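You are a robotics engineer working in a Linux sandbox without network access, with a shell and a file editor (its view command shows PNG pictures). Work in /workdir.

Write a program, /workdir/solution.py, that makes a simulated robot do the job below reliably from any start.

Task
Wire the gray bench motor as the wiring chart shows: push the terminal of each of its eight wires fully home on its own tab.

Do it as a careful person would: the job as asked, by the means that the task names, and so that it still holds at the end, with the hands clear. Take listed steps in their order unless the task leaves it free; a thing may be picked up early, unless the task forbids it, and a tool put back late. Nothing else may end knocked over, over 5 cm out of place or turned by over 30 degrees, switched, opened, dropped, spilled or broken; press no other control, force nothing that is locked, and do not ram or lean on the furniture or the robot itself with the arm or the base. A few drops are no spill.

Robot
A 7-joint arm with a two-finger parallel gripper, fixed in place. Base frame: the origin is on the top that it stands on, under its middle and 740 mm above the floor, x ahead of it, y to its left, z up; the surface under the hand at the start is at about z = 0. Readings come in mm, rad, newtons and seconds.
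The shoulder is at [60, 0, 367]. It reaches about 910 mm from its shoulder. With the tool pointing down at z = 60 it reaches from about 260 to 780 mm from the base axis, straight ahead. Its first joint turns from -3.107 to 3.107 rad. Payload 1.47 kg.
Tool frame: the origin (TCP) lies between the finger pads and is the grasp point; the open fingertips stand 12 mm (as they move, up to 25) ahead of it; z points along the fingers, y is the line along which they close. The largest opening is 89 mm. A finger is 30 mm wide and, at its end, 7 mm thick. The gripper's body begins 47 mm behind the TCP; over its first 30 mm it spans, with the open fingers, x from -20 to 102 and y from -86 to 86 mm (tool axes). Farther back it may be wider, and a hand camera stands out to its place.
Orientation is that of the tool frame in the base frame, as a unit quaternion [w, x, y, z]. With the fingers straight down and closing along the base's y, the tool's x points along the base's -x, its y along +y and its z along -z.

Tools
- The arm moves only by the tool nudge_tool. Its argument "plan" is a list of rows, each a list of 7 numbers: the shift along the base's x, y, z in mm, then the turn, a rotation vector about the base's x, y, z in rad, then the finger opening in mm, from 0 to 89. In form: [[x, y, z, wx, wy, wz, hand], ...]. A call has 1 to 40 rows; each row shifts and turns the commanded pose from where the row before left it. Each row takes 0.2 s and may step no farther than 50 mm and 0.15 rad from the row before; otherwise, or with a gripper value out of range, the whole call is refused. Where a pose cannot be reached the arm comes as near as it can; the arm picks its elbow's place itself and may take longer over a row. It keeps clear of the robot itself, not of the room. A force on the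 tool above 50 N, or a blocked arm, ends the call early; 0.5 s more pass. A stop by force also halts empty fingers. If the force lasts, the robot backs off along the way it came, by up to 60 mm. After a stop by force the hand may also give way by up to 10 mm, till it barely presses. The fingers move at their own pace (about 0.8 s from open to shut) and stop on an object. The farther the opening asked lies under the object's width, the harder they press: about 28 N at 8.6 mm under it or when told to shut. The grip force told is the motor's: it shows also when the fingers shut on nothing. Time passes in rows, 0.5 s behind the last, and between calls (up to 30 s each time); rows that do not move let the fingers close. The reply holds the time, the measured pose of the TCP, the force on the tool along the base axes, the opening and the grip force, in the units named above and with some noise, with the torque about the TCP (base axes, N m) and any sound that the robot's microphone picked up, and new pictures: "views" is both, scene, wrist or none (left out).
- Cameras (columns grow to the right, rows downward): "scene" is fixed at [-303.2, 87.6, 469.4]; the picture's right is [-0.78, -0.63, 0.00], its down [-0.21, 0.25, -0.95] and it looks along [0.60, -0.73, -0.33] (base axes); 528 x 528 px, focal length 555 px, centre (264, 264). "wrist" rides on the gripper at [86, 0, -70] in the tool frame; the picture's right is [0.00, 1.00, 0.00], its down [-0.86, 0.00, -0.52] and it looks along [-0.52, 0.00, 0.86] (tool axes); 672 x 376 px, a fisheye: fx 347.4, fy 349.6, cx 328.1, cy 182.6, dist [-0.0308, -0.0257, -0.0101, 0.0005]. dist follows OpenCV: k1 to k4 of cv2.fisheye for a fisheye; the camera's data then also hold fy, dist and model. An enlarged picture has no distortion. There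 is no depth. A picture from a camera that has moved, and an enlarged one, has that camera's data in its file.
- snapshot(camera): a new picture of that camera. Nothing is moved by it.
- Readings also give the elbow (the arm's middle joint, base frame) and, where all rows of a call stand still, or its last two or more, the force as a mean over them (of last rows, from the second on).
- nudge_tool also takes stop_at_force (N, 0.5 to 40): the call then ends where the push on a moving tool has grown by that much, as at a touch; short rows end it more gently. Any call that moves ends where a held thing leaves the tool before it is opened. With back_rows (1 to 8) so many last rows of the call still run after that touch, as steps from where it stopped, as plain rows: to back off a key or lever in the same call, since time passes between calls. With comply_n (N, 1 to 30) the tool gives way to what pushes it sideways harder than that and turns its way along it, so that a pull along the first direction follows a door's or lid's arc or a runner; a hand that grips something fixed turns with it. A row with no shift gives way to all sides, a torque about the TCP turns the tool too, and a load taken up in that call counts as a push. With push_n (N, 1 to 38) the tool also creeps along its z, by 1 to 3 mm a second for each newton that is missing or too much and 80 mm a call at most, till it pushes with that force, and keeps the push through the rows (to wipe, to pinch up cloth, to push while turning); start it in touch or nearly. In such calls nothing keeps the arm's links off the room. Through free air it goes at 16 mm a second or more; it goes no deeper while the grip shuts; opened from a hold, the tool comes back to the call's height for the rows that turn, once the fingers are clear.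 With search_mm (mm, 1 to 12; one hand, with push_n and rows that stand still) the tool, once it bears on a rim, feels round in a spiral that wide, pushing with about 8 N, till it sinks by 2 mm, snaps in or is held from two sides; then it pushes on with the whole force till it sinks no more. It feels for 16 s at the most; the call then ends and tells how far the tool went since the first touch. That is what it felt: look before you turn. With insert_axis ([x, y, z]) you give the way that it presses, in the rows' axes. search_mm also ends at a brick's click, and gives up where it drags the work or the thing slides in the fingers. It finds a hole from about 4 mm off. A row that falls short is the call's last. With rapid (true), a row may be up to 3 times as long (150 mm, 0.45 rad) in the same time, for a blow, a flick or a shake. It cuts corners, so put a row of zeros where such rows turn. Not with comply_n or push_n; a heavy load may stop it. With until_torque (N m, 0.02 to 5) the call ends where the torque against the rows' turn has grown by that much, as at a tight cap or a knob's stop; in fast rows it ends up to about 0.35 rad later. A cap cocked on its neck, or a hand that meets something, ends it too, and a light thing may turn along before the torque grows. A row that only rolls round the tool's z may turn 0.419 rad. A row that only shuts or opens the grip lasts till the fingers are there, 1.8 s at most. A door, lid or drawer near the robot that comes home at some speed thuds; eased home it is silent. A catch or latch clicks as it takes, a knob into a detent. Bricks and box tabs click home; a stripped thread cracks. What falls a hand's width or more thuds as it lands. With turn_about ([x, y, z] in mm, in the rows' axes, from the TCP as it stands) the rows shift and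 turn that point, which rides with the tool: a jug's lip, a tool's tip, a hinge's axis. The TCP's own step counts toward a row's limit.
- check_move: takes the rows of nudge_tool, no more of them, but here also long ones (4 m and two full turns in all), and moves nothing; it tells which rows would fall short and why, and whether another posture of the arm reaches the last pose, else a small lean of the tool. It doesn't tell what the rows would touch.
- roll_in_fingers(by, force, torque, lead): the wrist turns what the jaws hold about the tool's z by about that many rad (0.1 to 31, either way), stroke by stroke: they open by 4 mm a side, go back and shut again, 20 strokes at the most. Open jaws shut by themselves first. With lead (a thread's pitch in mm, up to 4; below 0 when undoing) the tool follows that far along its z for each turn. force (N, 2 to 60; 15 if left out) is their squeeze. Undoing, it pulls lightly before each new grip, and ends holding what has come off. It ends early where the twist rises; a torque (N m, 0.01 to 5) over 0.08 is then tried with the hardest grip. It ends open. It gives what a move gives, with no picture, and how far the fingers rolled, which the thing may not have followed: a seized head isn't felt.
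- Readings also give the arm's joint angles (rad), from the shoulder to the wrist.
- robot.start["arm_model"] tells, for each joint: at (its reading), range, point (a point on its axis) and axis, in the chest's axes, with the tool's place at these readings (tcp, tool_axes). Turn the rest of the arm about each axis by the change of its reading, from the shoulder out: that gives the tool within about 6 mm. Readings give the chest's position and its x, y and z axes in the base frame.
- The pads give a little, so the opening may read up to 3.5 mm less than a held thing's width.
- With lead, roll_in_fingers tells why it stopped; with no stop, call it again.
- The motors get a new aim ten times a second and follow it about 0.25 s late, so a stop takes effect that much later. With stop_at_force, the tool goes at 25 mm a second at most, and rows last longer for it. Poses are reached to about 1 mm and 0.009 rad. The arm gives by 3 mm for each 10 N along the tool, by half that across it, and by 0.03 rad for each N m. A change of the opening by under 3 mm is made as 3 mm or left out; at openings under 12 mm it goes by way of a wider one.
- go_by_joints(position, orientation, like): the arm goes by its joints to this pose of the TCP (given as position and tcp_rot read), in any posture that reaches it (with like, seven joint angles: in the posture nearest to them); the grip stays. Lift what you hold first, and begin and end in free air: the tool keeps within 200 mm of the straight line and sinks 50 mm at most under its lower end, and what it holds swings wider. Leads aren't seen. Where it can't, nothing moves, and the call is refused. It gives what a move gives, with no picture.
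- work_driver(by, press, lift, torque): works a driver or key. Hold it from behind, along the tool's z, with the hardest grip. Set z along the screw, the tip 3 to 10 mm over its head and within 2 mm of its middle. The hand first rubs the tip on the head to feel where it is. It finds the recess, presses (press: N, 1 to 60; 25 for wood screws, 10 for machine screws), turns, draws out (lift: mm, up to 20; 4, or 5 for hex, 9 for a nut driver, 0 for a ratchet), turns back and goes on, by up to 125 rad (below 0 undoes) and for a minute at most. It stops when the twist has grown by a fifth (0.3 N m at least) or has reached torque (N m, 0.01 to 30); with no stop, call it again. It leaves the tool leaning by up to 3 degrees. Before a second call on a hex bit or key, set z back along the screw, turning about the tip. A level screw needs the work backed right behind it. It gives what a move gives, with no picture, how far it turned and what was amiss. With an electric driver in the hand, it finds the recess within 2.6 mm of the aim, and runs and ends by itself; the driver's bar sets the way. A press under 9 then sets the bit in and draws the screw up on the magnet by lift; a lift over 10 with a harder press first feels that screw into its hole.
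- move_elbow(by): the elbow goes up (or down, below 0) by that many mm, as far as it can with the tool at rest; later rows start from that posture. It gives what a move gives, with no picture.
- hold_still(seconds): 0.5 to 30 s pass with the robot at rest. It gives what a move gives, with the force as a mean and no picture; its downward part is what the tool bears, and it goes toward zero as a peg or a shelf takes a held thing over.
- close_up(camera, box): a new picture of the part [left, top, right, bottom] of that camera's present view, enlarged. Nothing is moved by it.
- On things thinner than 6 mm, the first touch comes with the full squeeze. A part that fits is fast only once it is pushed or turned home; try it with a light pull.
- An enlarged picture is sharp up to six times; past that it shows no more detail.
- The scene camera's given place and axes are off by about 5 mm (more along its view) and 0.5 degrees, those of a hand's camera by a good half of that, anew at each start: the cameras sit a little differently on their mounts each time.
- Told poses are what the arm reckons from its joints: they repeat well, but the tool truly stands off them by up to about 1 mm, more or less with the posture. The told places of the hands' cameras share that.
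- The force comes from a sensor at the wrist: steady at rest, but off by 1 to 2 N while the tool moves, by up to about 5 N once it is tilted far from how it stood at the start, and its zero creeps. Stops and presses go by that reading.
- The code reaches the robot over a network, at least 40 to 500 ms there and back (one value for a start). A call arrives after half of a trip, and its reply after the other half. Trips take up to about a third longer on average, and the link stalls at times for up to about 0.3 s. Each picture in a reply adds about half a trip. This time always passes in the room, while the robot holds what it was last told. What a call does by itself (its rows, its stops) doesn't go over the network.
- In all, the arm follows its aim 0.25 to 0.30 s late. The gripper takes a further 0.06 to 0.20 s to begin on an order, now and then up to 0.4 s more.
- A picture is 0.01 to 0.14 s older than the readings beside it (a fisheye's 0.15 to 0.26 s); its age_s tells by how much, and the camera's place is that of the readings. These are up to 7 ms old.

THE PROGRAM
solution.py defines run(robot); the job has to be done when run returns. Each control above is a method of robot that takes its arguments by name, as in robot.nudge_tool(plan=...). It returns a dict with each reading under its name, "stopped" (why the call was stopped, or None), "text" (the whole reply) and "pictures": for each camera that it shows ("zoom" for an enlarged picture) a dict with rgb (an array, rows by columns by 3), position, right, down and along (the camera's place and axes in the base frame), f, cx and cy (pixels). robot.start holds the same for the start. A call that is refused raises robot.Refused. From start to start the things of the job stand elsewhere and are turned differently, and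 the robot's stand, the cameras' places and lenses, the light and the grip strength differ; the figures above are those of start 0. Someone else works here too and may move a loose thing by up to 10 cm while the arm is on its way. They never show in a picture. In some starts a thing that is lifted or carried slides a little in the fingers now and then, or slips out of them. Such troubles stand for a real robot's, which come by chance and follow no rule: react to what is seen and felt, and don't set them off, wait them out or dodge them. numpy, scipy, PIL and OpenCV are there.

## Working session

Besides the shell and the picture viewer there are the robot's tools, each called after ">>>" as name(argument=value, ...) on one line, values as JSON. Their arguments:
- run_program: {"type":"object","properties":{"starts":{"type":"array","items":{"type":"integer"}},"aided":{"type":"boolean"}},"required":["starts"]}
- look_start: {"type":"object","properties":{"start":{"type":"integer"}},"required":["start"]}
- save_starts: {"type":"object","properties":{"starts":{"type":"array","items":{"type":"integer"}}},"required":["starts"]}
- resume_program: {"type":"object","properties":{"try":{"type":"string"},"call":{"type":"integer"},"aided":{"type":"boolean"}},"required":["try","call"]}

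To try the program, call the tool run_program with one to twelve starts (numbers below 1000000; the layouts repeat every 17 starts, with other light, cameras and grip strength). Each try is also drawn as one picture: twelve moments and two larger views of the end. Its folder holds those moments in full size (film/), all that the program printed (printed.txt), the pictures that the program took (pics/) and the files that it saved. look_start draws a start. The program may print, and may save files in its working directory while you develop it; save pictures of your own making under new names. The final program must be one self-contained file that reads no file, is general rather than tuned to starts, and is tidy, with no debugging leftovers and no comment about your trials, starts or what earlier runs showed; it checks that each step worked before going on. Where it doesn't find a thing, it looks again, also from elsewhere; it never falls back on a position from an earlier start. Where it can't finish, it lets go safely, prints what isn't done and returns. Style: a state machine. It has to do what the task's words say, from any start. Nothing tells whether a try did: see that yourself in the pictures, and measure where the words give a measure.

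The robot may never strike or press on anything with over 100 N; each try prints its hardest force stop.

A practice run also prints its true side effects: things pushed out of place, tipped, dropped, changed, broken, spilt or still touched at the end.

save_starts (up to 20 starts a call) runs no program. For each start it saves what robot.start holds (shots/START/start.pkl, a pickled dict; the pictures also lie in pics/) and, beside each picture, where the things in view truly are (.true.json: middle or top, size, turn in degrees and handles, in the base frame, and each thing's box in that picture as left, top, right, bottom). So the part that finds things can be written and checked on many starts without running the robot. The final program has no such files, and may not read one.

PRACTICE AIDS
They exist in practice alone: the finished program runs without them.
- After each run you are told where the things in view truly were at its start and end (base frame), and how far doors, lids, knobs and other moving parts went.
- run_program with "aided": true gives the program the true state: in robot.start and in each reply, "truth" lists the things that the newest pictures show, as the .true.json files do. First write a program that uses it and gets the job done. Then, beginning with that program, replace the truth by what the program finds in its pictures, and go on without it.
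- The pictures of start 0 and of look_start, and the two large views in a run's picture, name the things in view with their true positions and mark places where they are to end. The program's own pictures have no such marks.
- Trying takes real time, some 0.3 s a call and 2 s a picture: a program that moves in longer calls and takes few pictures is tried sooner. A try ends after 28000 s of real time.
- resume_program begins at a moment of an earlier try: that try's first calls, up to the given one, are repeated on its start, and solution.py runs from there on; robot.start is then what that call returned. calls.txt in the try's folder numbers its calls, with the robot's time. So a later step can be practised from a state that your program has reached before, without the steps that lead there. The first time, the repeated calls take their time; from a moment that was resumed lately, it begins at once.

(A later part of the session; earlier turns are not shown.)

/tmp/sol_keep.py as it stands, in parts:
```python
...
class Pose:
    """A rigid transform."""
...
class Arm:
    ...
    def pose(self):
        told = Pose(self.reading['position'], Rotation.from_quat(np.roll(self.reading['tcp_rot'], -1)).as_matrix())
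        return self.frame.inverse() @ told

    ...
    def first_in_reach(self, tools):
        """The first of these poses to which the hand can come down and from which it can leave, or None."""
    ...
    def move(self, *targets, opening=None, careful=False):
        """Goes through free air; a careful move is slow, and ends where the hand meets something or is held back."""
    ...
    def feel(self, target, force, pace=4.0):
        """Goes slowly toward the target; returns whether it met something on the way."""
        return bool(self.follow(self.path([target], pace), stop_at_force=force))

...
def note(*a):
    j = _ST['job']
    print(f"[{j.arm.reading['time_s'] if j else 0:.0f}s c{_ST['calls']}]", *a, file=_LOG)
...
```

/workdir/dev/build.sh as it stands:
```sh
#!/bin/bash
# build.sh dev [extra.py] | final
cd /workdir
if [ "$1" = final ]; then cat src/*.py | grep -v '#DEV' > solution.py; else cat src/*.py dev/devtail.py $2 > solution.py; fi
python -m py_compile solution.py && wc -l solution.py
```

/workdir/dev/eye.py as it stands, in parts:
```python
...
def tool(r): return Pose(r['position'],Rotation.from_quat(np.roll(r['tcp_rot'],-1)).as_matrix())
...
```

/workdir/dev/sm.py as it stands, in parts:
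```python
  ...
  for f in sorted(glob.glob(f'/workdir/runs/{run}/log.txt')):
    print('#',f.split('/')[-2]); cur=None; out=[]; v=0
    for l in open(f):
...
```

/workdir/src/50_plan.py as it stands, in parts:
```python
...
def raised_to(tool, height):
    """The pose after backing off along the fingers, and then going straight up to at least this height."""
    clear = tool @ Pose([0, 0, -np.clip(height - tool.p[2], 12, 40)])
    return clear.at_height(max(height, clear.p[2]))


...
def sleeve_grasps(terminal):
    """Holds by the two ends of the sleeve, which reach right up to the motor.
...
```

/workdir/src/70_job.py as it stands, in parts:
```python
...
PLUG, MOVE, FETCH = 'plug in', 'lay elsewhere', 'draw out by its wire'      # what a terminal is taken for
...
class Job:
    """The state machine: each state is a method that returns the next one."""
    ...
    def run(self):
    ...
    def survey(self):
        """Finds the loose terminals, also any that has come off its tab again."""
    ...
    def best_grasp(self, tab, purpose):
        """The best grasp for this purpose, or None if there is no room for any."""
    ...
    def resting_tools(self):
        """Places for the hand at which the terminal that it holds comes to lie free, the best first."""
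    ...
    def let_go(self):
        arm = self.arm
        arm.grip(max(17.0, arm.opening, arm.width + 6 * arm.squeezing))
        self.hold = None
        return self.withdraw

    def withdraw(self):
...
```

>>> run_program(starts=[440,457,474,446,463,480,441,458,456,473,451,444], aided=true)

```text
start 440: the program ran to its end; ended at 298 s after 225 calls; force stops 0; side effects: none; picture: runs/051_start440/film.png
truly, at the start (base frame, mm): white motor wire middle [319.0, -406.0, 12.0]; white spade terminal middle [313.0, -465.0, 3.0], turned -174.0 degrees; black motor wire middle [292.0, -382.0, 9.0]; black spade terminal middle [239.0, -449.0, 3.0], turned -178.0 degrees; green motor wire middle [266.0, -374.0, 7.0]; green spade terminal middle [191.0, -461.0, 3.0], turned -175.0 degrees; red motor wire middle [341.0, -612.0, 21.0]; red spade terminal middle [335.0, -584.0, 3.0], turned 0.0 degrees; orange motor wire middle [314.0, -611.0, 10.0]; orange spade terminal middle [280.0, -557.0, 3.0], turned 5.0 degrees; brown motor wire middle [294.0, -618.0, 8.0]; brown spade terminal middle [249.0, -544.0, 3.0], turned 0.0 degrees; blue motor wire middle [281.0, -655.0, 7.0]; blue spade terminal middle [222.0, -593.0, 3.0], turned 3.0 degrees; yellow motor wire middle [253.0, -637.0, 7.0]; yellow spade terminal middle [183.0, -527.0, 3.0], turned 2.0 degrees
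truly, at the end (base frame, mm): white motor wire middle [320.0, -407.0, 12.0]; white spade terminal middle [315.0, -465.0, 3.0], turned -173.0 degrees; black motor wire middle [292.0, -382.0, 9.0]; black spade terminal middle [239.0, -449.0, 3.0], turned -178.0 degrees; green motor wire middle [266.0, -374.0, 7.0]; green spade terminal middle [191.0, -461.0, 3.0], turned -175.0 degrees; red motor wire middle [338.0, -609.0, 14.0]; red spade terminal middle [341.0, -582.0, 5.0], turned -32.0 degrees; orange motor wire middle [323.0, -610.0, 8.0]; orange spade terminal middle [280.0, -557.0, 3.0], turned 16.0 degrees; brown motor wire middle [295.0, -617.0, 10.0]; brown spade terminal middle [249.0, -544.0, 3.0], turned 1.0 degrees; blue motor wire middle [285.0, -655.0, 7.0]; blue spade terminal middle [222.0, -593.0, 3.0], turned 3.0 degrees; yellow motor wire middle [257.0, -637.0, 7.0]; yellow spade terminal middle [183.0, -527.0, 3.0], turned 2.0 degrees

start 457: the program ran to its end; ended at 268 s after 189 calls; force stops 0; side effects: none; picture: runs/051_start457/film.png
truly, at the start (base frame, mm): white motor wire middle [319.0, -406.0, 12.0]; white spade terminal middle [313.0, -465.0, 3.0], turned -174.0 degrees; black motor wire middle [292.0, -382.0, 9.0]; black spade terminal middle [239.0, -449.0, 3.0], turned -178.0 degrees; green motor wire middle [266.0, -374.0, 7.0]; green spade terminal middle [191.0, -461.0, 3.0], turned -175.0 degrees; red motor wire middle [341.0, -612.0, 21.0]; red spade terminal middle [335.0, -584.0, 3.0], turned 0.0 degrees; orange motor wire middle [314.0, -611.0, 10.0]; orange spade terminal middle [280.0, -557.0, 3.0], turned 5.0 degrees; brown motor wire middle [294.0, -618.0, 8.0]; brown spade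 terminal middle [249.0, -544.0, 3.0], turned 0.0 degrees; blue motor wire middle [281.0, -655.0, 7.0]; blue spade terminal middle [222.0, -593.0, 3.0], turned 3.0 degrees; yellow motor wire middle [253.0, -637.0, 7.0]; yellow spade terminal middle [183.0, -527.0, 3.0], turned 2.0 degrees
truly, at the end (base frame, mm): white motor wire middle [320.0, -406.0, 12.0]; white spade terminal middle [315.0, -465.0, 3.0], turned -172.0 degrees; black motor wire middle [292.0, -382.0, 9.0]; black spade terminal middle [239.0, -449.0, 3.0], turned -178.0 degrees; green motor wire middle [266.0, -374.0, 7.0]; green spade terminal middle [191.0, -461.0, 3.0], turned -175.0 degrees; red motor wire middle [334.0, -610.0, 17.0]; red spade terminal middle [339.0, -584.0, 4.0], turned -34.0 degrees; orange motor wire middle [319.0, -611.0, 10.0]; orange spade terminal middle [280.0, -557.0, 3.0], turned 13.0 degrees; brown motor wire middle [306.0, -615.0, 9.0]; brown spade terminal middle [249.0, -545.0, 3.0], turned 12.0 degrees; blue motor wire middle [283.0, -655.0, 7.0]; blue spade terminal middle [222.0, -593.0, 3.0], turned 3.0 degrees; yellow motor wire middle [255.0, -637.0, 6.0]; yellow spade terminal middle [183.0, -527.0, 3.0], turned 2.0 degrees

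start 474: the program ran to its end; ended at 270 s after 190 calls; force stops 0; side effects: none; picture: runs/051_start474/film.png
truly, at the start (base frame, mm): white motor wire middle [319.0, -406.0, 12.0]; white spade terminal middle [313.0, -465.0, 3.0], turned -174.0 degrees; black motor wire middle [292.0, -382.0, 9.0]; black spade terminal middle [239.0, -449.0, 3.0], turned -178.0 degrees; green motor wire middle [266.0, -374.0, 7.0]; green spade terminal middle [191.0, -461.0, 3.0], turned -175.0 degrees; red motor wire middle [341.0, -612.0, 21.0]; red spade terminal middle [335.0, -584.0, 3.0], turned 0.0 degrees; orange motor wire middle [314.0, -611.0, 10.0]; orange spade terminal middle [280.0, -557.0, 3.0], turned 5.0 degrees; brown motor wire middle [294.0, -618.0, 8.0]; brown spade terminal middle [249.0, -544.0, 3.0], turned 0.0 degrees; blue motor wire middle [281.0, -655.0, 7.0]; blue spade terminal middle [222.0, -593.0, 3.0], turned 3.0 degrees; yellow motor wire middle [253.0, -637.0, 7.0]; yellow spade terminal middle [183.0, -527.0, 3.0], turned 2.0 degrees
truly, at the end (base frame, mm): white motor wire middle [314.0, -411.0, 12.0]; white spade terminal middle [316.0, -465.0, 3.0], turned -157.0 degrees; black motor wire middle [304.0, -375.0, 9.0]; black spade terminal middle [245.0, -437.0, 3.0], turned 170.0 degrees; green motor wire middle [274.0, -373.0, 8.0]; green spade terminal middle [191.0, -461.0, 3.0], turned 179.0 degrees; red motor wire middle [336.0, -611.0, 17.0]; red spade terminal middle [338.0, -587.0, 5.0], turned -31.0 degrees; orange motor wire middle [320.0, -611.0, 9.0]; orange spade terminal middle [280.0, -557.0, 3.0], turned 13.0 degrees; brown motor wire middle [305.0, -616.0, 8.0]; brown spade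 terminal middle [249.0, -545.0, 3.0], turned 11.0 degrees; blue motor wire middle [282.0, -655.0, 7.0]; blue spade terminal middle [222.0, -593.0, 3.0], turned 3.0 degrees; yellow motor wire middle [255.0, -637.0, 7.0]; yellow spade terminal middle [183.0, -527.0, 3.0], turned 2.0 degrees

start 446: the program ran to its end; ended at 213 s after 159 calls; force stops 0; side effects: none; picture: runs/051_start446/film.png
truly, at the start (base frame, mm): white motor wire middle [258.0, -361.0, 12.0]; white spade terminal middle [231.0, -422.0, 3.0], turned 178.0 degrees; black motor wire middle [252.0, -317.0, 9.0]; black spade terminal middle [208.0, -370.0, 3.0], turned -173.0 degrees; green motor wire middle [226.0, -306.0, 8.0]; green spade terminal middle [159.0, -380.0, 3.0], turned 179.0 degrees; red motor wire middle [293.0, -564.0, 22.0]; red spade terminal middle [284.0, -538.0, 3.0], turned 4.0 degrees; orange motor wire middle [260.0, -549.0, 10.0]; orange spade terminal middle [227.0, -483.0, 3.0], turned -6.0 degrees; brown motor wire middle [250.0, -587.0, 8.0]; brown spade terminal middle [208.0, -535.0, 3.0], turned 2.0 degrees; blue motor wire middle [230.0, -589.0, 7.0]; blue spade terminal middle [166.0, -504.0, 3.0], turned 4.0 degrees; yellow motor wire middle [203.0, -600.0, 6.0]; yellow spade terminal middle [104.0, -506.0, 3.0], turned -2.0 degrees
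truly, at the end (base frame, mm): white motor wire middle [258.0, -360.0, 12.0]; white spade terminal middle [232.0, -421.0, 3.0], turned 177.0 degrees; black motor wire middle [260.0, -316.0, 9.0]; black spade terminal middle [208.0, -369.0, 3.0], turned 176.0 degrees; green motor wire middle [233.0, -306.0, 7.0]; green spade terminal middle [159.0, -380.0, 3.0], turned 175.0 degrees; red motor wire middle [286.0, -562.0, 23.0]; red spade terminal middle [297.0, -547.0, 6.0], turned -56.0 degrees; orange motor wire middle [265.0, -550.0, 10.0]; orange spade terminal middle [227.0, -483.0, 3.0], turned 3.0 degrees; brown motor wire middle [256.0, -588.0, 10.0]; brown spade terminal middle [208.0, -535.0, 3.0], turned 8.0 degrees; blue motor wire middle [232.0, -589.0, 7.0]; blue spade terminal middle [166.0, -504.0, 3.0], turned 4.0 degrees; yellow motor wire middle [204.0, -599.0, 6.0]; yellow spade terminal middle [104.0, -506.0, 3.0], turned -2.0 degrees

start 463: the program ran to its end; ended at 286 s after 219 calls; force stops 0; side effects: none; picture: runs/051_start463/film.png
truly, at the start (base frame, mm): white motor wire middle [258.0, -361.0, 12.0]; white spade terminal middle [231.0, -422.0, 3.0], turned 178.0 degrees; black motor wire middle [252.0, -317.0, 9.0]; black spade terminal middle [208.0, -370.0, 3.0], turned -173.0 degrees; green motor wire middle [226.0, -306.0, 8.0]; green spade terminal middle [159.0, -380.0, 3.0], turned 179.0 degrees; red motor wire middle [293.0, -564.0, 22.0]; red spade terminal middle [284.0, -538.0, 3.0], turned 4.0 degrees; orange motor wire middle [260.0, -549.0, 10.0]; orange spade terminal middle [227.0, -483.0, 3.0], turned -6.0 degrees; brown motor wire middle [250.0, -587.0, 8.0]; brown spade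 terminal middle [208.0, -535.0, 3.0], turned 2.0 degrees; blue motor wire middle [230.0, -589.0, 7.0]; blue spade terminal middle [166.0, -504.0, 3.0], turned 4.0 degrees; yellow motor wire middle [203.0, -600.0, 6.0]; yellow spade terminal middle [104.0, -506.0, 3.0], turned -2.0 degrees
truly, at the end (base frame, mm): white motor wire middle [258.0, -361.0, 12.0]; white spade terminal middle [232.0, -422.0, 3.0], turned 178.0 degrees; black motor wire middle [262.0, -316.0, 9.0]; black spade terminal middle [208.0, -368.0, 3.0], turned 172.0 degrees; green motor wire middle [236.0, -306.0, 7.0]; green spade terminal middle [159.0, -380.0, 3.0], turned 171.0 degrees; red motor wire middle [284.0, -562.0, 20.0]; red spade terminal middle [275.0, -542.0, 5.0], turned -40.0 degrees; orange motor wire middle [265.0, -550.0, 9.0]; orange spade terminal middle [227.0, -483.0, 3.0], turned 2.0 degrees; brown motor wire middle [257.0, -586.0, 8.0]; brown spade terminal middle [208.0, -535.0, 3.0], turned 9.0 degrees; blue motor wire middle [233.0, -589.0, 7.0]; blue spade terminal middle [166.0, -504.0, 3.0], turned 4.0 degrees; yellow motor wire middle [204.0, -599.0, 6.0]; yellow spade terminal middle [104.0, -506.0, 3.0], turned -2.0 degrees

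start 480: the program ran to its end; ended at 190 s after 159 calls; force stops 0; side effects: none; picture: runs/051_start480/film.png
truly, at the start (base frame, mm): white motor wire middle [258.0, -361.0, 12.0]; white spade terminal middle [231.0, -422.0, 3.0], turned 178.0 degrees; black motor wire middle [252.0, -317.0, 9.0]; black spade terminal middle [207.0, -370.0, 3.0], turned -173.0 degrees; green motor wire middle [226.0, -307.0, 8.0]; green spade terminal middle [159.0, -380.0, 3.0], turned 179.0 degrees; red motor wire middle [293.0, -564.0, 22.0]; red spade terminal middle [284.0, -538.0, 3.0], turned 4.0 degrees; orange motor wire middle [260.0, -549.0, 10.0]; orange spade terminal middle [227.0, -483.0, 3.0], turned -6.0 degrees; brown motor wire middle [250.0, -588.0, 8.0]; brown spade terminal middle [208.0, -535.0, 3.0], turned 2.0 degrees; blue motor wire middle [230.0, -589.0, 7.0]; blue spade terminal middle [166.0, -504.0, 3.0], turned 4.0 degrees; yellow motor wire middle [203.0, -600.0, 6.0]; yellow spade terminal middle [104.0, -506.0, 3.0], turned -2.0 degrees
truly, at the end (base frame, mm): white motor wire middle [258.0, -361.0, 12.0]; white spade terminal middle [231.0, -422.0, 3.0], turned 177.0 degrees; black motor wire middle [262.0, -316.0, 9.0]; black spade terminal middle [208.0, -368.0, 3.0], turned 171.0 degrees; green motor wire middle [236.0, -306.0, 7.0]; green spade terminal middle [159.0, -380.0, 3.0], turned 171.0 degrees; red motor wire middle [289.0, -563.0, 23.0]; red spade terminal middle [288.0, -543.0, 5.0], turned -32.0 degrees; orange motor wire middle [265.0, -550.0, 9.0]; orange spade terminal middle [227.0, -483.0, 3.0], turned 1.0 degrees; brown motor wire middle [257.0, -588.0, 7.0]; brown spade terminal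 middle [208.0, -535.0, 3.0], turned 6.0 degrees; blue motor wire middle [234.0, -589.0, 7.0]; blue spade terminal middle [166.0, -505.0, 3.0], turned 4.0 degrees; yellow motor wire middle [205.0, -599.0, 6.0]; yellow spade terminal middle [104.0, -506.0, 3.0], turned -2.0 degrees

start 441: the program ran to its end; ended at 328 s after 224 calls; force stops 0; side effects: none; picture: runs/051_start441/film.png
truly, at the start (base frame, mm): white motor wire middle [282.0, -393.0, 12.0]; white spade terminal middle [272.0, -442.0, 3.0], turned 176.0 degrees; black motor wire middle [250.0, -372.0, 9.0]; black spade terminal middle [199.0, -431.0, 3.0], turned 177.0 degrees; green motor wire middle [224.0, -368.0, 8.0]; green spade terminal middle [152.0, -454.0, 3.0], turned -179.0 degrees; red motor wire middle [272.0, -578.0, 12.0]; red spade terminal middle [276.0, -530.0, 3.0], turned 4.0 degrees; orange motor wire middle [259.0, -607.0, 10.0]; orange spade terminal middle [233.0, -550.0, 3.0], turned -6.0 degrees; brown motor wire middle [248.0, -635.0, 8.0]; brown spade terminal middle [203.0, -579.0, 3.0], turned -4.0 degrees; blue motor wire middle [231.0, -634.0, 7.0]; blue spade terminal middle [174.0, -546.0, 3.0], turned 4.0 degrees; yellow motor wire middle [210.0, -657.0, 6.0]; yellow spade terminal middle [128.0, -567.0, 3.0], turned -8.0 degrees
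truly, at the end (base frame, mm): white motor wire middle [282.0, -392.0, 12.0]; white spade terminal middle [271.0, -442.0, 3.0], turned 178.0 degrees; black motor wire middle [251.0, -372.0, 9.0]; black spade terminal middle [199.0, -430.0, 3.0], turned 173.0 degrees; green motor wire middle [234.0, -368.0, 7.0]; green spade terminal middle [152.0, -453.0, 3.0], turned 171.0 degrees; red motor wire middle [267.0, -580.0, 13.0]; red spade terminal middle [274.0, -537.0, 3.0], turned -46.0 degrees; orange motor wire middle [259.0, -606.0, 10.0]; orange spade terminal middle [233.0, -550.0, 3.0], turned -6.0 degrees; brown motor wire middle [248.0, -635.0, 8.0]; brown spade terminal middle [203.0, -579.0, 3.0], turned -4.0 degrees; blue motor wire middle [231.0, -634.0, 7.0]; blue spade terminal middle [174.0, -546.0, 3.0], turned 4.0 degrees; yellow motor wire middle [210.0, -657.0, 6.0]; yellow spade terminal middle [128.0, -567.0, 3.0], turned -8.0 degrees

start 458: the program ran to its end; ended at 385 s after 223 calls; force stops 0; side effects: none; picture: runs/051_start458/film.png
truly, at the start (base frame, mm): white motor wire middle [282.0, -393.0, 12.0]; white spade terminal middle [271.0, -442.0, 3.0], turned 176.0 degrees; black motor wire middle [250.0, -372.0, 9.0]; black spade terminal middle [198.0, -431.0, 3.0], turned 177.0 degrees; green motor wire middle [224.0, -368.0, 8.0]; green spade terminal middle [152.0, -454.0, 3.0], turned -179.0 degrees; red motor wire middle [272.0, -578.0, 12.0]; red spade terminal middle [276.0, -530.0, 3.0], turned 4.0 degrees; orange motor wire middle [259.0, -607.0, 10.0]; orange spade terminal middle [233.0, -550.0, 3.0], turned -7.0 degrees; brown motor wire middle [248.0, -635.0, 8.0]; brown spade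 terminal middle [202.0, -579.0, 3.0], turned -4.0 degrees; blue motor wire middle [231.0, -635.0, 7.0]; blue spade terminal middle [174.0, -546.0, 3.0], turned 4.0 degrees; yellow motor wire middle [209.0, -657.0, 6.0]; yellow spade terminal middle [128.0, -567.0, 3.0], turned -8.0 degrees
truly, at the end (base frame, mm): white motor wire middle [279.0, -393.0, 12.0]; white spade terminal middle [271.0, -440.0, 3.0], turned -173.0 degrees; black motor wire middle [255.0, -371.0, 10.0]; black spade terminal middle [199.0, -430.0, 3.0], turned 171.0 degrees; green motor wire middle [229.0, -368.0, 8.0]; green spade terminal middle [152.0, -454.0, 3.0], turned 179.0 degrees; red motor wire middle [266.0, -579.0, 13.0]; red spade terminal middle [274.0, -535.0, 3.0], turned -46.0 degrees; orange motor wire middle [259.0, -607.0, 10.0]; orange spade terminal middle [233.0, -550.0, 3.0], turned -7.0 degrees; brown motor wire middle [248.0, -635.0, 8.0]; brown spade terminal middle [202.0, -579.0, 3.0], turned -4.0 degrees; blue motor wire middle [231.0, -635.0, 7.0]; blue spade terminal middle [174.0, -546.0, 3.0], turned 4.0 degrees; yellow motor wire middle [209.0, -657.0, 6.0]; yellow spade terminal middle [128.0, -567.0, 3.0], turned -8.0 degrees

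start 456: the program ran to its end; ended at 374 s after 224 calls; force stops 0; side effects: none; picture: runs/051_start456/film.png
truly, at the start (base frame, mm): white motor wire middle [331.0, -341.0, 12.0]; white spade terminal middle [325.0, -389.0, 3.0], turned -180.0 degrees; black motor wire middle [298.0, -331.0, 9.0]; black spade terminal middle [253.0, -400.0, 3.0], turned -175.0 degrees; green motor wire middle [277.0, -312.0, 8.0]; green spade terminal middle [212.0, -393.0, 3.0], turned -179.0 degrees; red motor wire middle [318.0, -538.0, 13.0]; red spade terminal middle [311.0, -493.0, 3.0], turned -8.0 degrees; orange motor wire middle [312.0, -564.0, 10.0]; orange spade terminal middle [281.0, -514.0, 3.0], turned -3.0 degrees; brown motor wire middle [295.0, -571.0, 8.0]; brown spade terminal middle [248.0, -499.0, 3.0], turned 5.0 degrees; blue motor wire middle [278.0, -598.0, 7.0]; blue spade terminal middle [217.0, -527.0, 3.0], turned -2.0 degrees; yellow motor wire middle [263.0, -622.0, 6.0]; yellow spade terminal middle [184.0, -547.0, 3.0], turned -5.0 degrees
truly, at the end (base frame, mm): white motor wire middle [327.0, -341.0, 12.0]; white spade terminal middle [324.0, -386.0, 3.0], turned -170.0 degrees; black motor wire middle [306.0, -325.0, 9.0]; black spade terminal middle [256.0, -389.0, 3.0], turned 176.0 degrees; green motor wire middle [280.0, -312.0, 8.0]; green spade terminal middle [212.0, -393.0, 3.0], turned -179.0 degrees; red motor wire middle [318.0, -537.0, 13.0]; red spade terminal middle [312.0, -492.0, 3.0], turned -8.0 degrees; orange motor wire middle [312.0, -562.0, 10.0]; orange spade terminal middle [281.0, -510.0, 3.0], turned -3.0 degrees; brown motor wire middle [295.0, -571.0, 8.0]; brown spade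 terminal middle [248.0, -499.0, 3.0], turned 5.0 degrees; blue motor wire middle [278.0, -598.0, 7.0]; blue spade terminal middle [217.0, -527.0, 3.0], turned -2.0 degrees; yellow motor wire middle [263.0, -622.0, 6.0]; yellow spade terminal middle [184.0, -547.0, 3.0], turned -5.0 degrees

start 473: the program ran to its end; ended at 309 s after 223 calls; force stops 0; side effects: none; picture: runs/051_start473/film.png
truly, at the start (base frame, mm): white motor wire middle [331.0, -341.0, 12.0]; white spade terminal middle [325.0, -389.0, 3.0], turned -180.0 degrees; black motor wire middle [298.0, -331.0, 9.0]; black spade terminal middle [253.0, -400.0, 3.0], turned -175.0 degrees; green motor wire middle [277.0, -312.0, 8.0]; green spade terminal middle [212.0, -393.0, 3.0], turned -179.0 degrees; red motor wire middle [318.0, -538.0, 13.0]; red spade terminal middle [311.0, -493.0, 3.0], turned -8.0 degrees; orange motor wire middle [312.0, -564.0, 10.0]; orange spade terminal middle [281.0, -514.0, 3.0], turned -3.0 degrees; brown motor wire middle [295.0, -571.0, 8.0]; brown spade terminal middle [248.0, -499.0, 3.0], turned 5.0 degrees; blue motor wire middle [278.0, -598.0, 7.0]; blue spade terminal middle [217.0, -527.0, 3.0], turned -2.0 degrees; yellow motor wire middle [263.0, -622.0, 6.0]; yellow spade terminal middle [184.0, -547.0, 3.0], turned -5.0 degrees
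truly, at the end (base frame, mm): white motor wire middle [331.0, -341.0, 12.0]; white spade terminal middle [326.0, -389.0, 3.0], turned -178.0 degrees; black motor wire middle [301.0, -331.0, 9.0]; black spade terminal middle [253.0, -400.0, 3.0], turned -180.0 degrees; green motor wire middle [277.0, -312.0, 8.0]; green spade terminal middle [212.0, -393.0, 3.0], turned -179.0 degrees; red motor wire middle [319.0, -538.0, 13.0]; red spade terminal middle [314.0, -494.0, 3.0], turned -9.0 degrees; orange motor wire middle [312.0, -563.0, 10.0]; orange spade terminal middle [281.0, -514.0, 3.0], turned -3.0 degrees; brown motor wire middle [295.0, -571.0, 8.0]; brown spade terminal middle [248.0, -499.0, 3.0], turned 5.0 degrees; blue motor wire middle [278.0, -598.0, 7.0]; blue spade terminal middle [217.0, -527.0, 3.0], turned -2.0 degrees; yellow motor wire middle [263.0, -622.0, 6.0]; yellow spade terminal middle [184.0, -547.0, 3.0], turned -5.0 degrees

start 451: the program ran to its end; ended at 292 s after 228 calls; force stops 0; side effects: none; picture: runs/051_start451/film.png
truly, at the start (base frame, mm): white motor wire middle [334.0, -434.0, 13.0]; white spade terminal middle [325.0, -474.0, 3.0], turned 179.0 degrees; black motor wire middle [310.0, -411.0, 9.0]; black spade terminal middle [267.0, -456.0, 3.0], turned -175.0 degrees; green motor wire middle [280.0, -394.0, 8.0]; green spade terminal middle [194.0, -451.0, 3.0], turned 178.0 degrees; red motor wire middle [320.0, -630.0, 13.0]; red spade terminal middle [325.0, -583.0, 3.0], turned -8.0 degrees; orange motor wire middle [312.0, -670.0, 10.0]; orange spade terminal middle [273.0, -632.0, 3.0], turned 0.0 degrees; brown motor wire middle [296.0, -668.0, 9.0]; brown spade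 terminal middle [244.0, -591.0, 3.0], turned -5.0 degrees; blue motor wire middle [285.0, -703.0, 7.0]; blue spade terminal middle [235.0, -635.0, 3.0], turned -2.0 degrees; yellow motor wire middle [255.0, -719.0, 6.0]; yellow spade terminal middle [154.0, -646.0, 3.0], turned -5.0 degrees
truly, at the end (base frame, mm): white motor wire middle [334.0, -434.0, 13.0]; white spade terminal middle [324.0, -474.0, 3.0], turned 178.0 degrees; black motor wire middle [310.0, -411.0, 9.0]; black spade terminal middle [267.0, -456.0, 3.0], turned -175.0 degrees; green motor wire middle [280.0, -394.0, 8.0]; green spade terminal middle [194.0, -451.0, 3.0], turned 178.0 degrees; red motor wire middle [320.0, -631.0, 12.0]; red spade terminal middle [326.0, -584.0, 3.0], turned -24.0 degrees; orange motor wire middle [312.0, -670.0, 10.0]; orange spade terminal middle [273.0, -632.0, 3.0], turned 0.0 degrees; brown motor wire middle [296.0, -668.0, 9.0]; brown spade terminal middle [244.0, -591.0, 3.0], turned -5.0 degrees; blue motor wire middle [285.0, -703.0, 7.0]; blue spade terminal middle [235.0, -635.0, 3.0], turned -2.0 degrees; yellow motor wire middle [255.0, -719.0, 6.0]; yellow spade terminal middle [154.0, -646.0, 3.0], turned -5.0 degrees

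start 444: the program ran to its end; ended at 293 s after 223 calls; force stops 0; side effects: none; picture: runs/051_start444/film.png
truly, at the start (base frame, mm): white motor wire middle [447.0, 273.0, 12.0]; white spade terminal middle [500.0, 259.0, 3.0], turned -88.0 degrees; black motor wire middle [428.0, 248.0, 9.0]; black spade terminal middle [493.0, 202.0, 3.0], turned -88.0 degrees; green motor wire middle [405.0, 218.0, 8.0]; green spade terminal middle [471.0, 128.0, 3.0], turned -90.0 degrees; red motor wire middle [637.0, 274.0, 13.0]; red spade terminal middle [592.0, 271.0, 3.0], turned 97.0 degrees; orange motor wire middle [676.0, 265.0, 10.0]; orange spade terminal middle [646.0, 226.0, 3.0], turned 89.0 degrees; brown motor wire middle [661.0, 240.0, 9.0]; brown spade terminal middle [582.0, 200.0, 3.0], turned 87.0 degrees; blue motor wire middle [703.0, 233.0, 7.0]; blue spade terminal middle [636.0, 178.0, 3.0], turned 90.0 degrees; yellow motor wire middle [695.0, 220.0, 6.0]; yellow spade terminal middle [585.0, 160.0, 3.0], turned 98.0 degrees
truly, at the end (base frame, mm): white motor wire middle [447.0, 273.0, 12.0]; white spade terminal middle [500.0, 261.0, 3.0], turned -85.0 degrees; black motor wire middle [428.0, 251.0, 9.0]; black spade terminal middle [493.0, 202.0, 3.0], turned -92.0 degrees; green motor wire middle [406.0, 218.0, 8.0]; green spade terminal middle [471.0, 128.0, 3.0], turned -90.0 degrees; red motor wire middle [638.0, 274.0, 13.0]; red spade terminal middle [593.0, 272.0, 3.0], turned 90.0 degrees; orange motor wire middle [676.0, 265.0, 10.0]; orange spade terminal middle [646.0, 226.0, 3.0], turned 89.0 degrees; brown motor wire middle [661.0, 240.0, 9.0]; brown spade terminal middle [582.0, 200.0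, 3.0], turned 87.0 degrees; blue motor wire middle [703.0, 233.0, 7.0]; blue spade terminal middle [636.0, 178.0, 3.0], turned 90.0 degrees; yellow motor wire middle [695.0, 220.0, 6.0]; yellow spade terminal middle [585.0, 160.0, 3.0], turned 98.0 degrees
```

```bash
cd /workdir; for d in runs/051*; do echo -n "${d#runs/051_start}: "; grep RES $d/log.txt | awk '{printf "%s:%s ", $4,$5}'; echo; done; grep -h "RES . \(miss\|drop\)" runs/051*/log.txt | cut -c1-140; for s in 446 480 457; do grep -h "loose\|RES 2\|\] down" runs/051_start$s/log.txt | cut -c1-62 | head -8; done
```

```text
440: 2:ok 5:ok 2:ok 5:ok 2:ok 
441: 2:ok 5:ok 2:ok 5:ok 2:ok 
444: 2:ok 5:ok 2:ok 5:ok 2:ok 
446: 2:ok 5:ok 2:nograsp 5:ok 2:nograsp 
451: 2:ok 5:ok 2:ok 5:ok 2:ok 
456: 2:ok 5:ok 2:ok 5:ok 2:ok 
457: 2:ok 5:ok 2:drop 5:ok 2:nograsp 
458: 2:ok 5:ok 2:ok 5:ok 2:ok 
463: 2:ok 5:ok 2:miss 5:ok 2:ok 
473: 2:ok 5:ok 2:ok 5:ok 2:ok 
474: 2:ok 5:ok 2:ok 5:ok 2:nograsp 
480: 2:ok 5:ok 2:nograsp 5:ok 2:nograsp 
[192s c140] RES 2 drop 14.4 12.9 ('sleeve', 116, 23.0, [7.0, -5.5, 28.4], [0.57, -0.15]) stopped in row 9: the held thing left the tool; the
[171s c138] RES 2 miss 13.2 8.2 ('sleeve', 88, 23.0, [7.0, -5.5, 28.4], [0.59, -0.03])
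[51s c58] loose {2: (-26, -82, 3, 92, 0, 0), 3: (-83, -26, 3, 
[73s c69] down [-0.57 -0.1  -0.03]
[88s c76] RES 2 ok 16.1 28.0 16.1 ('sleeve', 79, 23.0, [7.0, -
[105s c92] loose {2: (-11, -93, 3, 28, 0, 0), 3: (-82, -27, 3,
[128s c103] down [ 0.41 -0.24 -0.02]
[161s c127] loose {2: (-11, -93, 3, 30, 0, 0), 3: (-82, -27, 3
[161s c127] RES 2 nograsp
[186s c138] down [-0.44 -0.46 -0.33]
[45s c58] loose {2: (-26, -82, 3, 92, 0, 0), 3: (-82, -26, 3, 
[66s c69] down [ 0.17 -0.32  0.74]
[79s c76] RES 2 ok 15.8 18.1 15.8 ('sleeve', 85, 23.0, [7.0, -
[95s c93] loose {2: (-20, -88, 3, 51, 0, 0), 3: (-82, -27, 3, 
[117s c104] down [ 0.17 -0.47  0.2 ]
[146s c127] loose {2: (-20, -88, 3, 53, 0, 0), 3: (-82, -27, 3
[146s c127] RES 2 nograsp
[166s c138] down [-0.13 -0.59 -0.31]
[57s c58] loose {2: (-24, -78, 3, 89, 0, 0), 3: (-79, -51, 3, 
[80s c69] down [-0.22  0.1  -0.59]
[92s c76] RES 2 ok 16.4 17.3 16.0 ('sleeve', 102, 23.0, [7.0, 
[109s c92] loose {2: (-19, -80, 3, 59, 0, 0), 3: (-80, -51, 3,
[131s c103] down [-0.4  -0.21 -0.22]
[162s c126] loose {2: (-21, -79, 6, 66, 10, -10), 3: (-79, -51
[187s c137] down [-0.05 -0.52 -2.22]
[192s c140] RES 2 drop 14.4 12.9 ('sleeve', 116, 23.0, [7.0, -
```

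```bash
cd /workdir; cat > dev/twist_exp.py <<'E'
def DEVMAIN(j):
    st=j.find_motor
    while st!=j.choose: st=st()
    arm=j.arm; pg=Job.possible_grasps
    Job.possible_grasps=lambda self,tab,purpose: list(sleeve_grasps(self.loose[tab]))
    for rep in range(3):
        tab=2
        j.failures.clear()
        j.tab,j.purpose,j.grasp=tab,MOVE,j.best_grasp(tab,MOVE)
        if not j.grasp: break
        try:
            st=j.approach
            while st in (j.approach,j.part_wires,j.pick): note('==',st.__name__,tab); st=st()
            if st==j.set_down:
                rest=arm.first_in_reach(j.resting_tools()) or j.grasp.tool
                h=arm.pose.p[2]+12; up=raised_to(arm.pose,h)
                arm.move(up,raised_to(rest,h),careful=True)
                arm.move(up,j.grasp.tool@Pose([0,0,-6]),careful=True); arm.feel(j.grasp.tool,4,3)
        except Blocked as e: pass
        j.let_go(); j.withdraw(); j.survey()
    Job.possible_grasps=pg; j.failures.clear(); j.tries.clear()
    note('== find_motor TWISTED')
    rel=Job.release
    def release(self):
        nxt=rel(self)
        return None if 2 in self.seated else nxt
    Job.release=release; Job.find_motor=lambda self: self.choose
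    Job.run(j)
E
sed -i "s/cur=None; out=\[\]/cur=[]; out=[cur]/" dev/sm.py
dev/build.sh dev dev/twist_exp.py
```

```text
1829 solution.py
```

>>> run_program(starts=[440,457,474,446,463,480,441,451], aided=true)

```text
start 440: the program ran to its end; ended at 391 s after 270 calls; force stops 0; side effects: none; picture: runs/052_start440/film.png
truly, at the start (base frame, mm): white motor wire middle [319.0, -406.0, 12.0]; white spade terminal middle [313.0, -465.0, 3.0], turned -174.0 degrees; black motor wire middle [292.0, -382.0, 9.0]; black spade terminal middle [239.0, -449.0, 3.0], turned -178.0 degrees; green motor wire middle [266.0, -374.0, 7.0]; green spade terminal middle [191.0, -461.0, 3.0], turned -175.0 degrees; red motor wire middle [341.0, -612.0, 21.0]; red spade terminal middle [335.0, -584.0, 3.0], turned 0.0 degrees; orange motor wire middle [314.0, -611.0, 10.0]; orange spade terminal middle [280.0, -557.0, 3.0], turned 5.0 degrees; brown motor wire middle [294.0, -618.0, 8.0]; brown spade terminal middle [249.0, -544.0, 3.0], turned 0.0 degrees; blue motor wire middle [281.0, -655.0, 7.0]; blue spade terminal middle [222.0, -593.0, 3.0], turned 3.0 degrees; yellow motor wire middle [253.0, -637.0, 7.0]; yellow spade terminal middle [183.0, -527.0, 3.0], turned 2.0 degrees
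truly, at the end (base frame, mm): white motor wire middle [318.0, -393.0, 12.0]; white spade terminal middle [266.0, -436.0, 5.0], turned 143.0 degrees; black motor wire middle [292.0, -382.0, 9.0]; black spade terminal middle [239.0, -449.0, 3.0], turned -178.0 degrees; green motor wire middle [266.0, -374.0, 7.0]; green spade terminal middle [191.0, -461.0, 3.0], turned -175.0 degrees; red motor wire middle [317.0, -551.0, 43.0]; red spade terminal middle [346.0, -521.0, 56.0], turned -90.0 degrees; orange motor wire middle [319.0, -611.0, 9.0]; orange spade terminal middle [280.0, -557.0, 3.0], turned 11.0 degrees; brown motor wire middle [303.0, -617.0, 9.0]; brown spade terminal middle [249.0, -545.0, 3.0], turned 10.0 degrees; blue motor wire middle [282.0, -656.0, 7.0]; blue spade terminal middle [222.0, -593.0, 3.0], turned 3.0 degrees; yellow motor wire middle [255.0, -637.0, 7.0]; yellow spade terminal middle [183.0, -527.0, 3.0], turned 2.0 degrees

start 457: the program ran to its end; ended at 324 s after 213 calls; force stops 0; side effects: none; picture: runs/052_start457/film.png
truly, at the start (base frame, mm): white motor wire middle [319.0, -406.0, 12.0]; white spade terminal middle [313.0, -465.0, 3.0], turned -174.0 degrees; black motor wire middle [292.0, -382.0, 9.0]; black spade terminal middle [239.0, -449.0, 3.0], turned -178.0 degrees; green motor wire middle [266.0, -374.0, 7.0]; green spade terminal middle [191.0, -461.0, 3.0], turned -175.0 degrees; red motor wire middle [341.0, -612.0, 21.0]; red spade terminal middle [335.0, -584.0, 3.0], turned 0.0 degrees; orange motor wire middle [314.0, -611.0, 10.0]; orange spade terminal middle [280.0, -557.0, 3.0], turned 5.0 degrees; brown motor wire middle [294.0, -618.0, 8.0]; brown spade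 terminal middle [249.0, -544.0, 3.0], turned 0.0 degrees; blue motor wire middle [281.0, -655.0, 7.0]; blue spade terminal middle [222.0, -593.0, 3.0], turned 3.0 degrees; yellow motor wire middle [253.0, -637.0, 7.0]; yellow spade terminal middle [183.0, -527.0, 3.0], turned 2.0 degrees
truly, at the end (base frame, mm): white motor wire middle [318.0, -393.0, 12.0]; white spade terminal middle [266.0, -435.0, 4.0], turned 141.0 degrees; black motor wire middle [292.0, -382.0, 9.0]; black spade terminal middle [239.0, -449.0, 3.0], turned -178.0 degrees; green motor wire middle [266.0, -374.0, 7.0]; green spade terminal middle [191.0, -461.0, 3.0], turned -175.0 degrees; red motor wire middle [317.0, -552.0, 45.0]; red spade terminal middle [346.0, -521.0, 56.0], turned -90.0 degrees; orange motor wire middle [320.0, -611.0, 9.0]; orange spade terminal middle [280.0, -557.0, 3.0], turned 12.0 degrees; brown motor wire middle [304.0, -615.0, 9.0]; brown spade terminal middle [249.0, -545.0, 3.0], turned 9.0 degrees; blue motor wire middle [282.0, -655.0, 7.0]; blue spade terminal middle [222.0, -593.0, 3.0], turned 3.0 degrees; yellow motor wire middle [254.0, -637.0, 6.0]; yellow spade terminal middle [183.0, -527.0, 3.0], turned 2.0 degrees

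start 474: the program ran to its end; ended at 1210 s after 706 calls; force stops 0; side effects: none; picture: runs/052_start474/film.png
truly, at the start (base frame, mm): white motor wire middle [319.0, -406.0, 12.0]; white spade terminal middle [313.0, -465.0, 3.0], turned -174.0 degrees; black motor wire middle [292.0, -382.0, 9.0]; black spade terminal middle [239.0, -449.0, 3.0], turned -178.0 degrees; green motor wire middle [266.0, -374.0, 7.0]; green spade terminal middle [191.0, -461.0, 3.0], turned -175.0 degrees; red motor wire middle [341.0, -612.0, 21.0]; red spade terminal middle [335.0, -584.0, 3.0], turned 0.0 degrees; orange motor wire middle [314.0, -611.0, 10.0]; orange spade terminal middle [280.0, -557.0, 3.0], turned 5.0 degrees; brown motor wire middle [294.0, -618.0, 8.0]; brown spade terminal middle [249.0, -544.0, 3.0], turned 0.0 degrees; blue motor wire middle [281.0, -655.0, 7.0]; blue spade terminal middle [222.0, -593.0, 3.0], turned 3.0 degrees; yellow motor wire middle [253.0, -637.0, 7.0]; yellow spade terminal middle [183.0, -527.0, 3.0], turned 2.0 degrees
truly, at the end (base frame, mm): white motor wire middle [318.0, -393.0, 12.0]; white spade terminal middle [265.0, -435.0, 4.0], turned 140.0 degrees; black motor wire middle [292.0, -382.0, 9.0]; black spade terminal middle [239.0, -449.0, 3.0], turned -178.0 degrees; green motor wire middle [266.0, -374.0, 7.0]; green spade terminal middle [191.0, -461.0, 3.0], turned -175.0 degrees; red motor wire middle [312.0, -558.0, 20.0]; red spade terminal middle [332.0, -538.0, 5.0], turned -98.0 degrees; orange motor wire middle [322.0, -543.0, 27.0]; orange spade terminal middle [345.0, -552.0, 57.0], turned -82.0 degrees; brown motor wire middle [300.0, -549.0, 22.0]; brown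 spade terminal middle [346.0, -491.0, 56.0], turned -90.0 degrees; blue motor wire middle [282.0, -655.0, 7.0]; blue spade terminal middle [222.0, -593.0, 3.0], turned 3.0 degrees; yellow motor wire middle [283.0, -556.0, 16.0]; yellow spade terminal middle [346.0, -461.0, 56.0], turned -90.0 degrees
The step withdraw did not work: stopped in row 8: the force on the tool changed by as much as was asked; the commanded pose now lies on the row's line, as far along as the tool got
The step choose did not work: no way was found to take a terminal
Not sure: the terminal on the START tab was not seen to be fully home.
Not sure: the terminal on the COM tab was not seen to be fully home.
Not done: the RUN tab has no wire.
Not sure: the terminal on the CAP tab was not seen to be fully home.
Not done: the LINE tab has no wire.
Not done: the NEUT tab has no wire.
Not done: the LINK tab has no wire.
Not done: the GND tab has no wire.

start 446: the program ran to its end; ended at 363 s after 242 calls; force stops 0; side effects: none; picture: runs/052_start446/film.png
truly, at the start (base frame, mm): white motor wire middle [258.0, -361.0, 12.0]; white spade terminal middle [231.0, -422.0, 3.0], turned 178.0 degrees; black motor wire middle [252.0, -317.0, 9.0]; black spade terminal middle [208.0, -370.0, 3.0], turned -173.0 degrees; green motor wire middle [226.0, -306.0, 8.0]; green spade terminal middle [159.0, -380.0, 3.0], turned 179.0 degrees; red motor wire middle [293.0, -564.0, 22.0]; red spade terminal middle [284.0, -538.0, 3.0], turned 4.0 degrees; orange motor wire middle [260.0, -549.0, 10.0]; orange spade terminal middle [227.0, -483.0, 3.0], turned -6.0 degrees; brown motor wire middle [250.0, -587.0, 8.0]; brown spade terminal middle [208.0, -535.0, 3.0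], turned 2.0 degrees; blue motor wire middle [230.0, -589.0, 7.0]; blue spade terminal middle [166.0, -504.0, 3.0], turned 4.0 degrees; yellow motor wire middle [203.0, -600.0, 6.0]; yellow spade terminal middle [104.0, -506.0, 3.0], turned -2.0 degrees
truly, at the end (base frame, mm): white motor wire middle [252.0, -358.0, 15.0]; white spade terminal middle [206.0, -413.0, 5.0], turned 166.0 degrees; black motor wire middle [252.0, -317.0, 9.0]; black spade terminal middle [208.0, -370.0, 3.0], turned -173.0 degrees; green motor wire middle [226.0, -306.0, 8.0]; green spade terminal middle [159.0, -380.0, 3.0], turned 179.0 degrees; red motor wire middle [276.0, -511.0, 37.0]; red spade terminal middle [296.0, -471.0, 56.0], turned -90.0 degrees; orange motor wire middle [265.0, -551.0, 9.0]; orange spade terminal middle [228.0, -486.0, 3.0], turned 1.0 degrees; brown motor wire middle [257.0, -586.0, 8.0]; brown spade terminal middle [208.0, -535.0, 3.0], turned 9.0 degrees; blue motor wire middle [233.0, -589.0, 7.0]; blue spade terminal middle [166.0, -504.0, 3.0], turned 4.0 degrees; yellow motor wire middle [204.0, -599.0, 6.0]; yellow spade terminal middle [104.0, -506.0, 3.0], turned -2.0 degrees

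start 463: the program ran to its end; ended at 1264 s after 778 calls; force stops 0; side effects: none; picture: runs/052_start463/film.png
truly, at the start (base frame, mm): white motor wire middle [258.0, -361.0, 12.0]; white spade terminal middle [231.0, -422.0, 3.0], turned 178.0 degrees; black motor wire middle [252.0, -317.0, 9.0]; black spade terminal middle [208.0, -370.0, 3.0], turned -173.0 degrees; green motor wire middle [226.0, -306.0, 8.0]; green spade terminal middle [159.0, -380.0, 3.0], turned 179.0 degrees; red motor wire middle [293.0, -564.0, 22.0]; red spade terminal middle [284.0, -538.0, 3.0], turned 4.0 degrees; orange motor wire middle [260.0, -549.0, 10.0]; orange spade terminal middle [227.0, -483.0, 3.0], turned -6.0 degrees; brown motor wire middle [250.0, -587.0, 8.0]; brown spade terminal middle [208.0, -535.0, 3.0], turned 2.0 degrees; blue motor wire middle [230.0, -589.0, 7.0]; blue spade terminal middle [166.0, -504.0, 3.0], turned 4.0 degrees; yellow motor wire middle [203.0, -600.0, 6.0]; yellow spade terminal middle [104.0, -506.0, 3.0], turned -2.0 degrees
truly, at the end (base frame, mm): white motor wire middle [275.0, -332.0, 13.0]; white spade terminal middle [230.0, -364.0, 3.0], turned 156.0 degrees; black motor wire middle [254.0, -317.0, 9.0]; black spade terminal middle [208.0, -370.0, 3.0], turned -174.0 degrees; green motor wire middle [228.0, -306.0, 8.0]; green spade terminal middle [159.0, -380.0, 3.0], turned 179.0 degrees; red motor wire middle [267.0, -567.0, 16.0]; red spade terminal middle [244.0, -582.0, 6.0], turned -96.0 degrees; orange motor wire middle [267.0, -534.0, 24.0]; orange spade terminal middle [296.0, -501.0, 56.0], turned -90.0 degrees; brown motor wire middle [245.0, -495.0, 33.0]; brown spade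 terminal middle [296.0, -441.0, 56.0], turned -89.0 degrees; blue motor wire middle [233.0, -589.0, 7.0]; blue spade terminal middle [166.0, -504.0, 3.0], turned 5.0 degrees; yellow motor wire middle [240.0, -514.0, 17.0]; yellow spade terminal middle [296.0, -411.0, 56.0], turned -90.0 degrees
The step set_down did not work: stopped in row 1: the held thing left the tool; the commanded pose is now the measured one
The step set_down did not work: stopped in row 19: the force on the tool changed by as much as was asked; the commanded pose now lies on the row's line, as far along as the tool got
The step choose did not work: no way was found to take a terminal
Not sure: the terminal on the START tab was not seen to be fully home.
Not sure: the terminal on the COM tab was not seen to be fully home.
Not done: the RUN tab has no wire.
Not sure: the terminal on the CAP tab was not seen to be fully home.
Not done: the LINE tab has no wire.
Not done: the NEUT tab has no wire.
Not done: the LINK tab has no wire.
Not done: the GND tab has no wire.

start 480: the program ran to its end; ended at 384 s after 277 calls; force stops 0; side effects: none; picture: runs/052_start480/film.png
truly, at the start (base frame, mm): white motor wire middle [258.0, -361.0, 12.0]; white spade terminal middle [231.0, -422.0, 3.0], turned 178.0 degrees; black motor wire middle [252.0, -317.0, 9.0]; black spade terminal middle [207.0, -370.0, 3.0], turned -173.0 degrees; green motor wire middle [226.0, -307.0, 8.0]; green spade terminal middle [159.0, -380.0, 3.0], turned 179.0 degrees; red motor wire middle [293.0, -564.0, 22.0]; red spade terminal middle [284.0, -538.0, 3.0], turned 4.0 degrees; orange motor wire middle [260.0, -549.0, 10.0]; orange spade terminal middle [227.0, -483.0, 3.0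], turned -6.0 degrees; brown motor wire middle [250.0, -588.0, 8.0]; brown spade terminal middle [208.0, -535.0, 3.0], turned 2.0 degrees; blue motor wire middle [230.0, -589.0, 7.0]; blue spade terminal middle [166.0, -504.0, 3.0], turned 4.0 degrees; yellow motor wire middle [203.0, -600.0, 6.0]; yellow spade terminal middle [104.0, -506.0, 3.0], turned -2.0 degrees
truly, at the end (base frame, mm): white motor wire middle [275.0, -334.0, 13.0]; white spade terminal middle [226.0, -369.0, 3.0], turned 152.0 degrees; black motor wire middle [257.0, -317.0, 9.0]; black spade terminal middle [207.0, -370.0, 3.0], turned -179.0 degrees; green motor wire middle [231.0, -306.0, 8.0]; green spade terminal middle [159.0, -380.0, 3.0], turned 178.0 degrees; red motor wire middle [274.0, -509.0, 48.0]; red spade terminal middle [296.0, -471.0, 56.0], turned -90.0 degrees; orange motor wire middle [271.0, -550.0, 8.0]; orange spade terminal middle [227.0, -484.0, 3.0], turned 7.0 degrees; brown motor wire middle [263.0, -585.0, 7.0]; brown spade terminal middle [208.0, -535.0, 3.0], turned 10.0 degrees; blue motor wire middle [238.0, -587.0, 6.0]; blue spade terminal middle [166.0, -505.0, 3.0], turned 6.0 degrees; yellow motor wire middle [205.0, -599.0, 6.0]; yellow spade terminal middle [104.0, -506.0, 3.0], turned -2.0 degrees

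start 441: the program ran to its end; ended at 544 s after 339 calls; force stops 0; side effects: none; picture: runs/052_start441/film.png
truly, at the start (base frame, mm): white motor wire middle [282.0, -393.0, 12.0]; white spade terminal middle [272.0, -442.0, 3.0], turned 176.0 degrees; black motor wire middle [250.0, -372.0, 9.0]; black spade terminal middle [199.0, -431.0, 3.0], turned 177.0 degrees; green motor wire middle [224.0, -368.0, 8.0]; green spade terminal middle [152.0, -454.0, 3.0], turned -179.0 degrees; red motor wire middle [272.0, -578.0, 12.0]; red spade terminal middle [276.0, -530.0, 3.0], turned 4.0 degrees; orange motor wire middle [259.0, -607.0, 10.0]; orange spade terminal middle [233.0, -550.0, 3.0], turned -6.0 degrees; brown motor wire middle [248.0, -635.0, 8.0]; brown spade terminal middle [203.0, -579.0, 3.0], turned -4.0 degrees; blue motor wire middle [231.0, -634.0, 7.0]; blue spade terminal middle [174.0, -546.0, 3.0], turned 4.0 degrees; yellow motor wire middle [210.0, -657.0, 6.0]; yellow spade terminal middle [128.0, -567.0, 3.0], turned -8.0 degrees
truly, at the end (base frame, mm): white motor wire middle [277.0, -383.0, 12.0]; white spade terminal middle [232.0, -416.0, 5.0], turned 146.0 degrees; black motor wire middle [254.0, -371.0, 10.0]; black spade terminal middle [199.0, -430.0, 3.0], turned 173.0 degrees; green motor wire middle [226.0, -368.0, 8.0]; green spade terminal middle [152.0, -454.0, 3.0], turned -179.0 degrees; red motor wire middle [266.0, -552.0, 40.0]; red spade terminal middle [296.0, -521.0, 56.0], turned -90.0 degrees; orange motor wire middle [259.0, -606.0, 10.0]; orange spade terminal middle [233.0, -550.0, 3.0], turned -5.0 degrees; brown motor wire middle [244.0, -629.0, 8.0]; brown spade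 terminal middle [202.0, -568.0, 3.0], turned -10.0 degrees; blue motor wire middle [224.0, -626.0, 7.0]; blue spade terminal middle [157.0, -532.0, 3.0], turned 8.0 degrees; yellow motor wire middle [210.0, -657.0, 6.0]; yellow spade terminal middle [128.0, -567.0, 3.0], turned -8.0 degrees
The step lift did not work: stopped in row 8: the held thing left the tool; the commanded pose is now the measured one
The step carry did not work: stopped in row 14: the held thing left the tool; the commanded pose is now the measured one

start 451: the program ran to its end; ended at 408 s after 282 calls; force stops 0; side effects: none; picture: runs/052_start451/film.png
truly, at the start (base frame, mm): white motor wire middle [334.0, -434.0, 13.0]; white spade terminal middle [325.0, -474.0, 3.0], turned 179.0 degrees; black motor wire middle [310.0, -411.0, 9.0]; black spade terminal middle [267.0, -456.0, 3.0], turned -175.0 degrees; green motor wire middle [280.0, -394.0, 8.0]; green spade terminal middle [194.0, -451.0, 3.0], turned 178.0 degrees; red motor wire middle [320.0, -630.0, 13.0]; red spade terminal middle [325.0, -583.0, 3.0], turned -8.0 degrees; orange motor wire middle [312.0, -670.0, 10.0]; orange spade terminal middle [273.0, -632.0, 3.0], turned 0.0 degrees; brown motor wire middle [296.0, -668.0, 9.0]; brown spade terminal middle [244.0, -591.0, 3.0], turned -5.0 degrees; blue motor wire middle [285.0, -703.0, 7.0]; blue spade terminal middle [235.0, -635.0, 3.0], turned -2.0 degrees; yellow motor wire middle [255.0, -719.0, 6.0]; yellow spade terminal middle [154.0, -646.0, 3.0], turned -5.0 degrees
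truly, at the end (base frame, mm): white motor wire middle [336.0, -431.0, 12.0]; white spade terminal middle [300.0, -454.0, 3.0], turned 143.0 degrees; black motor wire middle [315.0, -410.0, 10.0]; black spade terminal middle [267.0, -456.0, 3.0], turned 180.0 degrees; green motor wire middle [284.0, -394.0, 8.0]; green spade terminal middle [194.0, -451.0, 3.0], turned 177.0 degrees; red motor wire middle [316.0, -601.0, 38.0]; red spade terminal middle [346.0, -571.0, 56.0], turned -89.0 degrees; orange motor wire middle [312.0, -670.0, 10.0]; orange spade terminal middle [273.0, -632.0, 3.0], turned -1.0 degrees; brown motor wire middle [295.0, -667.0, 9.0]; brown spade terminal middle [244.0, -590.0, 3.0], turned -7.0 degrees; blue motor wire middle [281.0, -707.0, 7.0]; blue spade terminal middle [212.0, -647.0, 3.0], turned 5.0 degrees; yellow motor wire middle [255.0, -719.0, 6.0]; yellow spade terminal middle [154.0, -646.0, 3.0], turned -5.0 degrees
```

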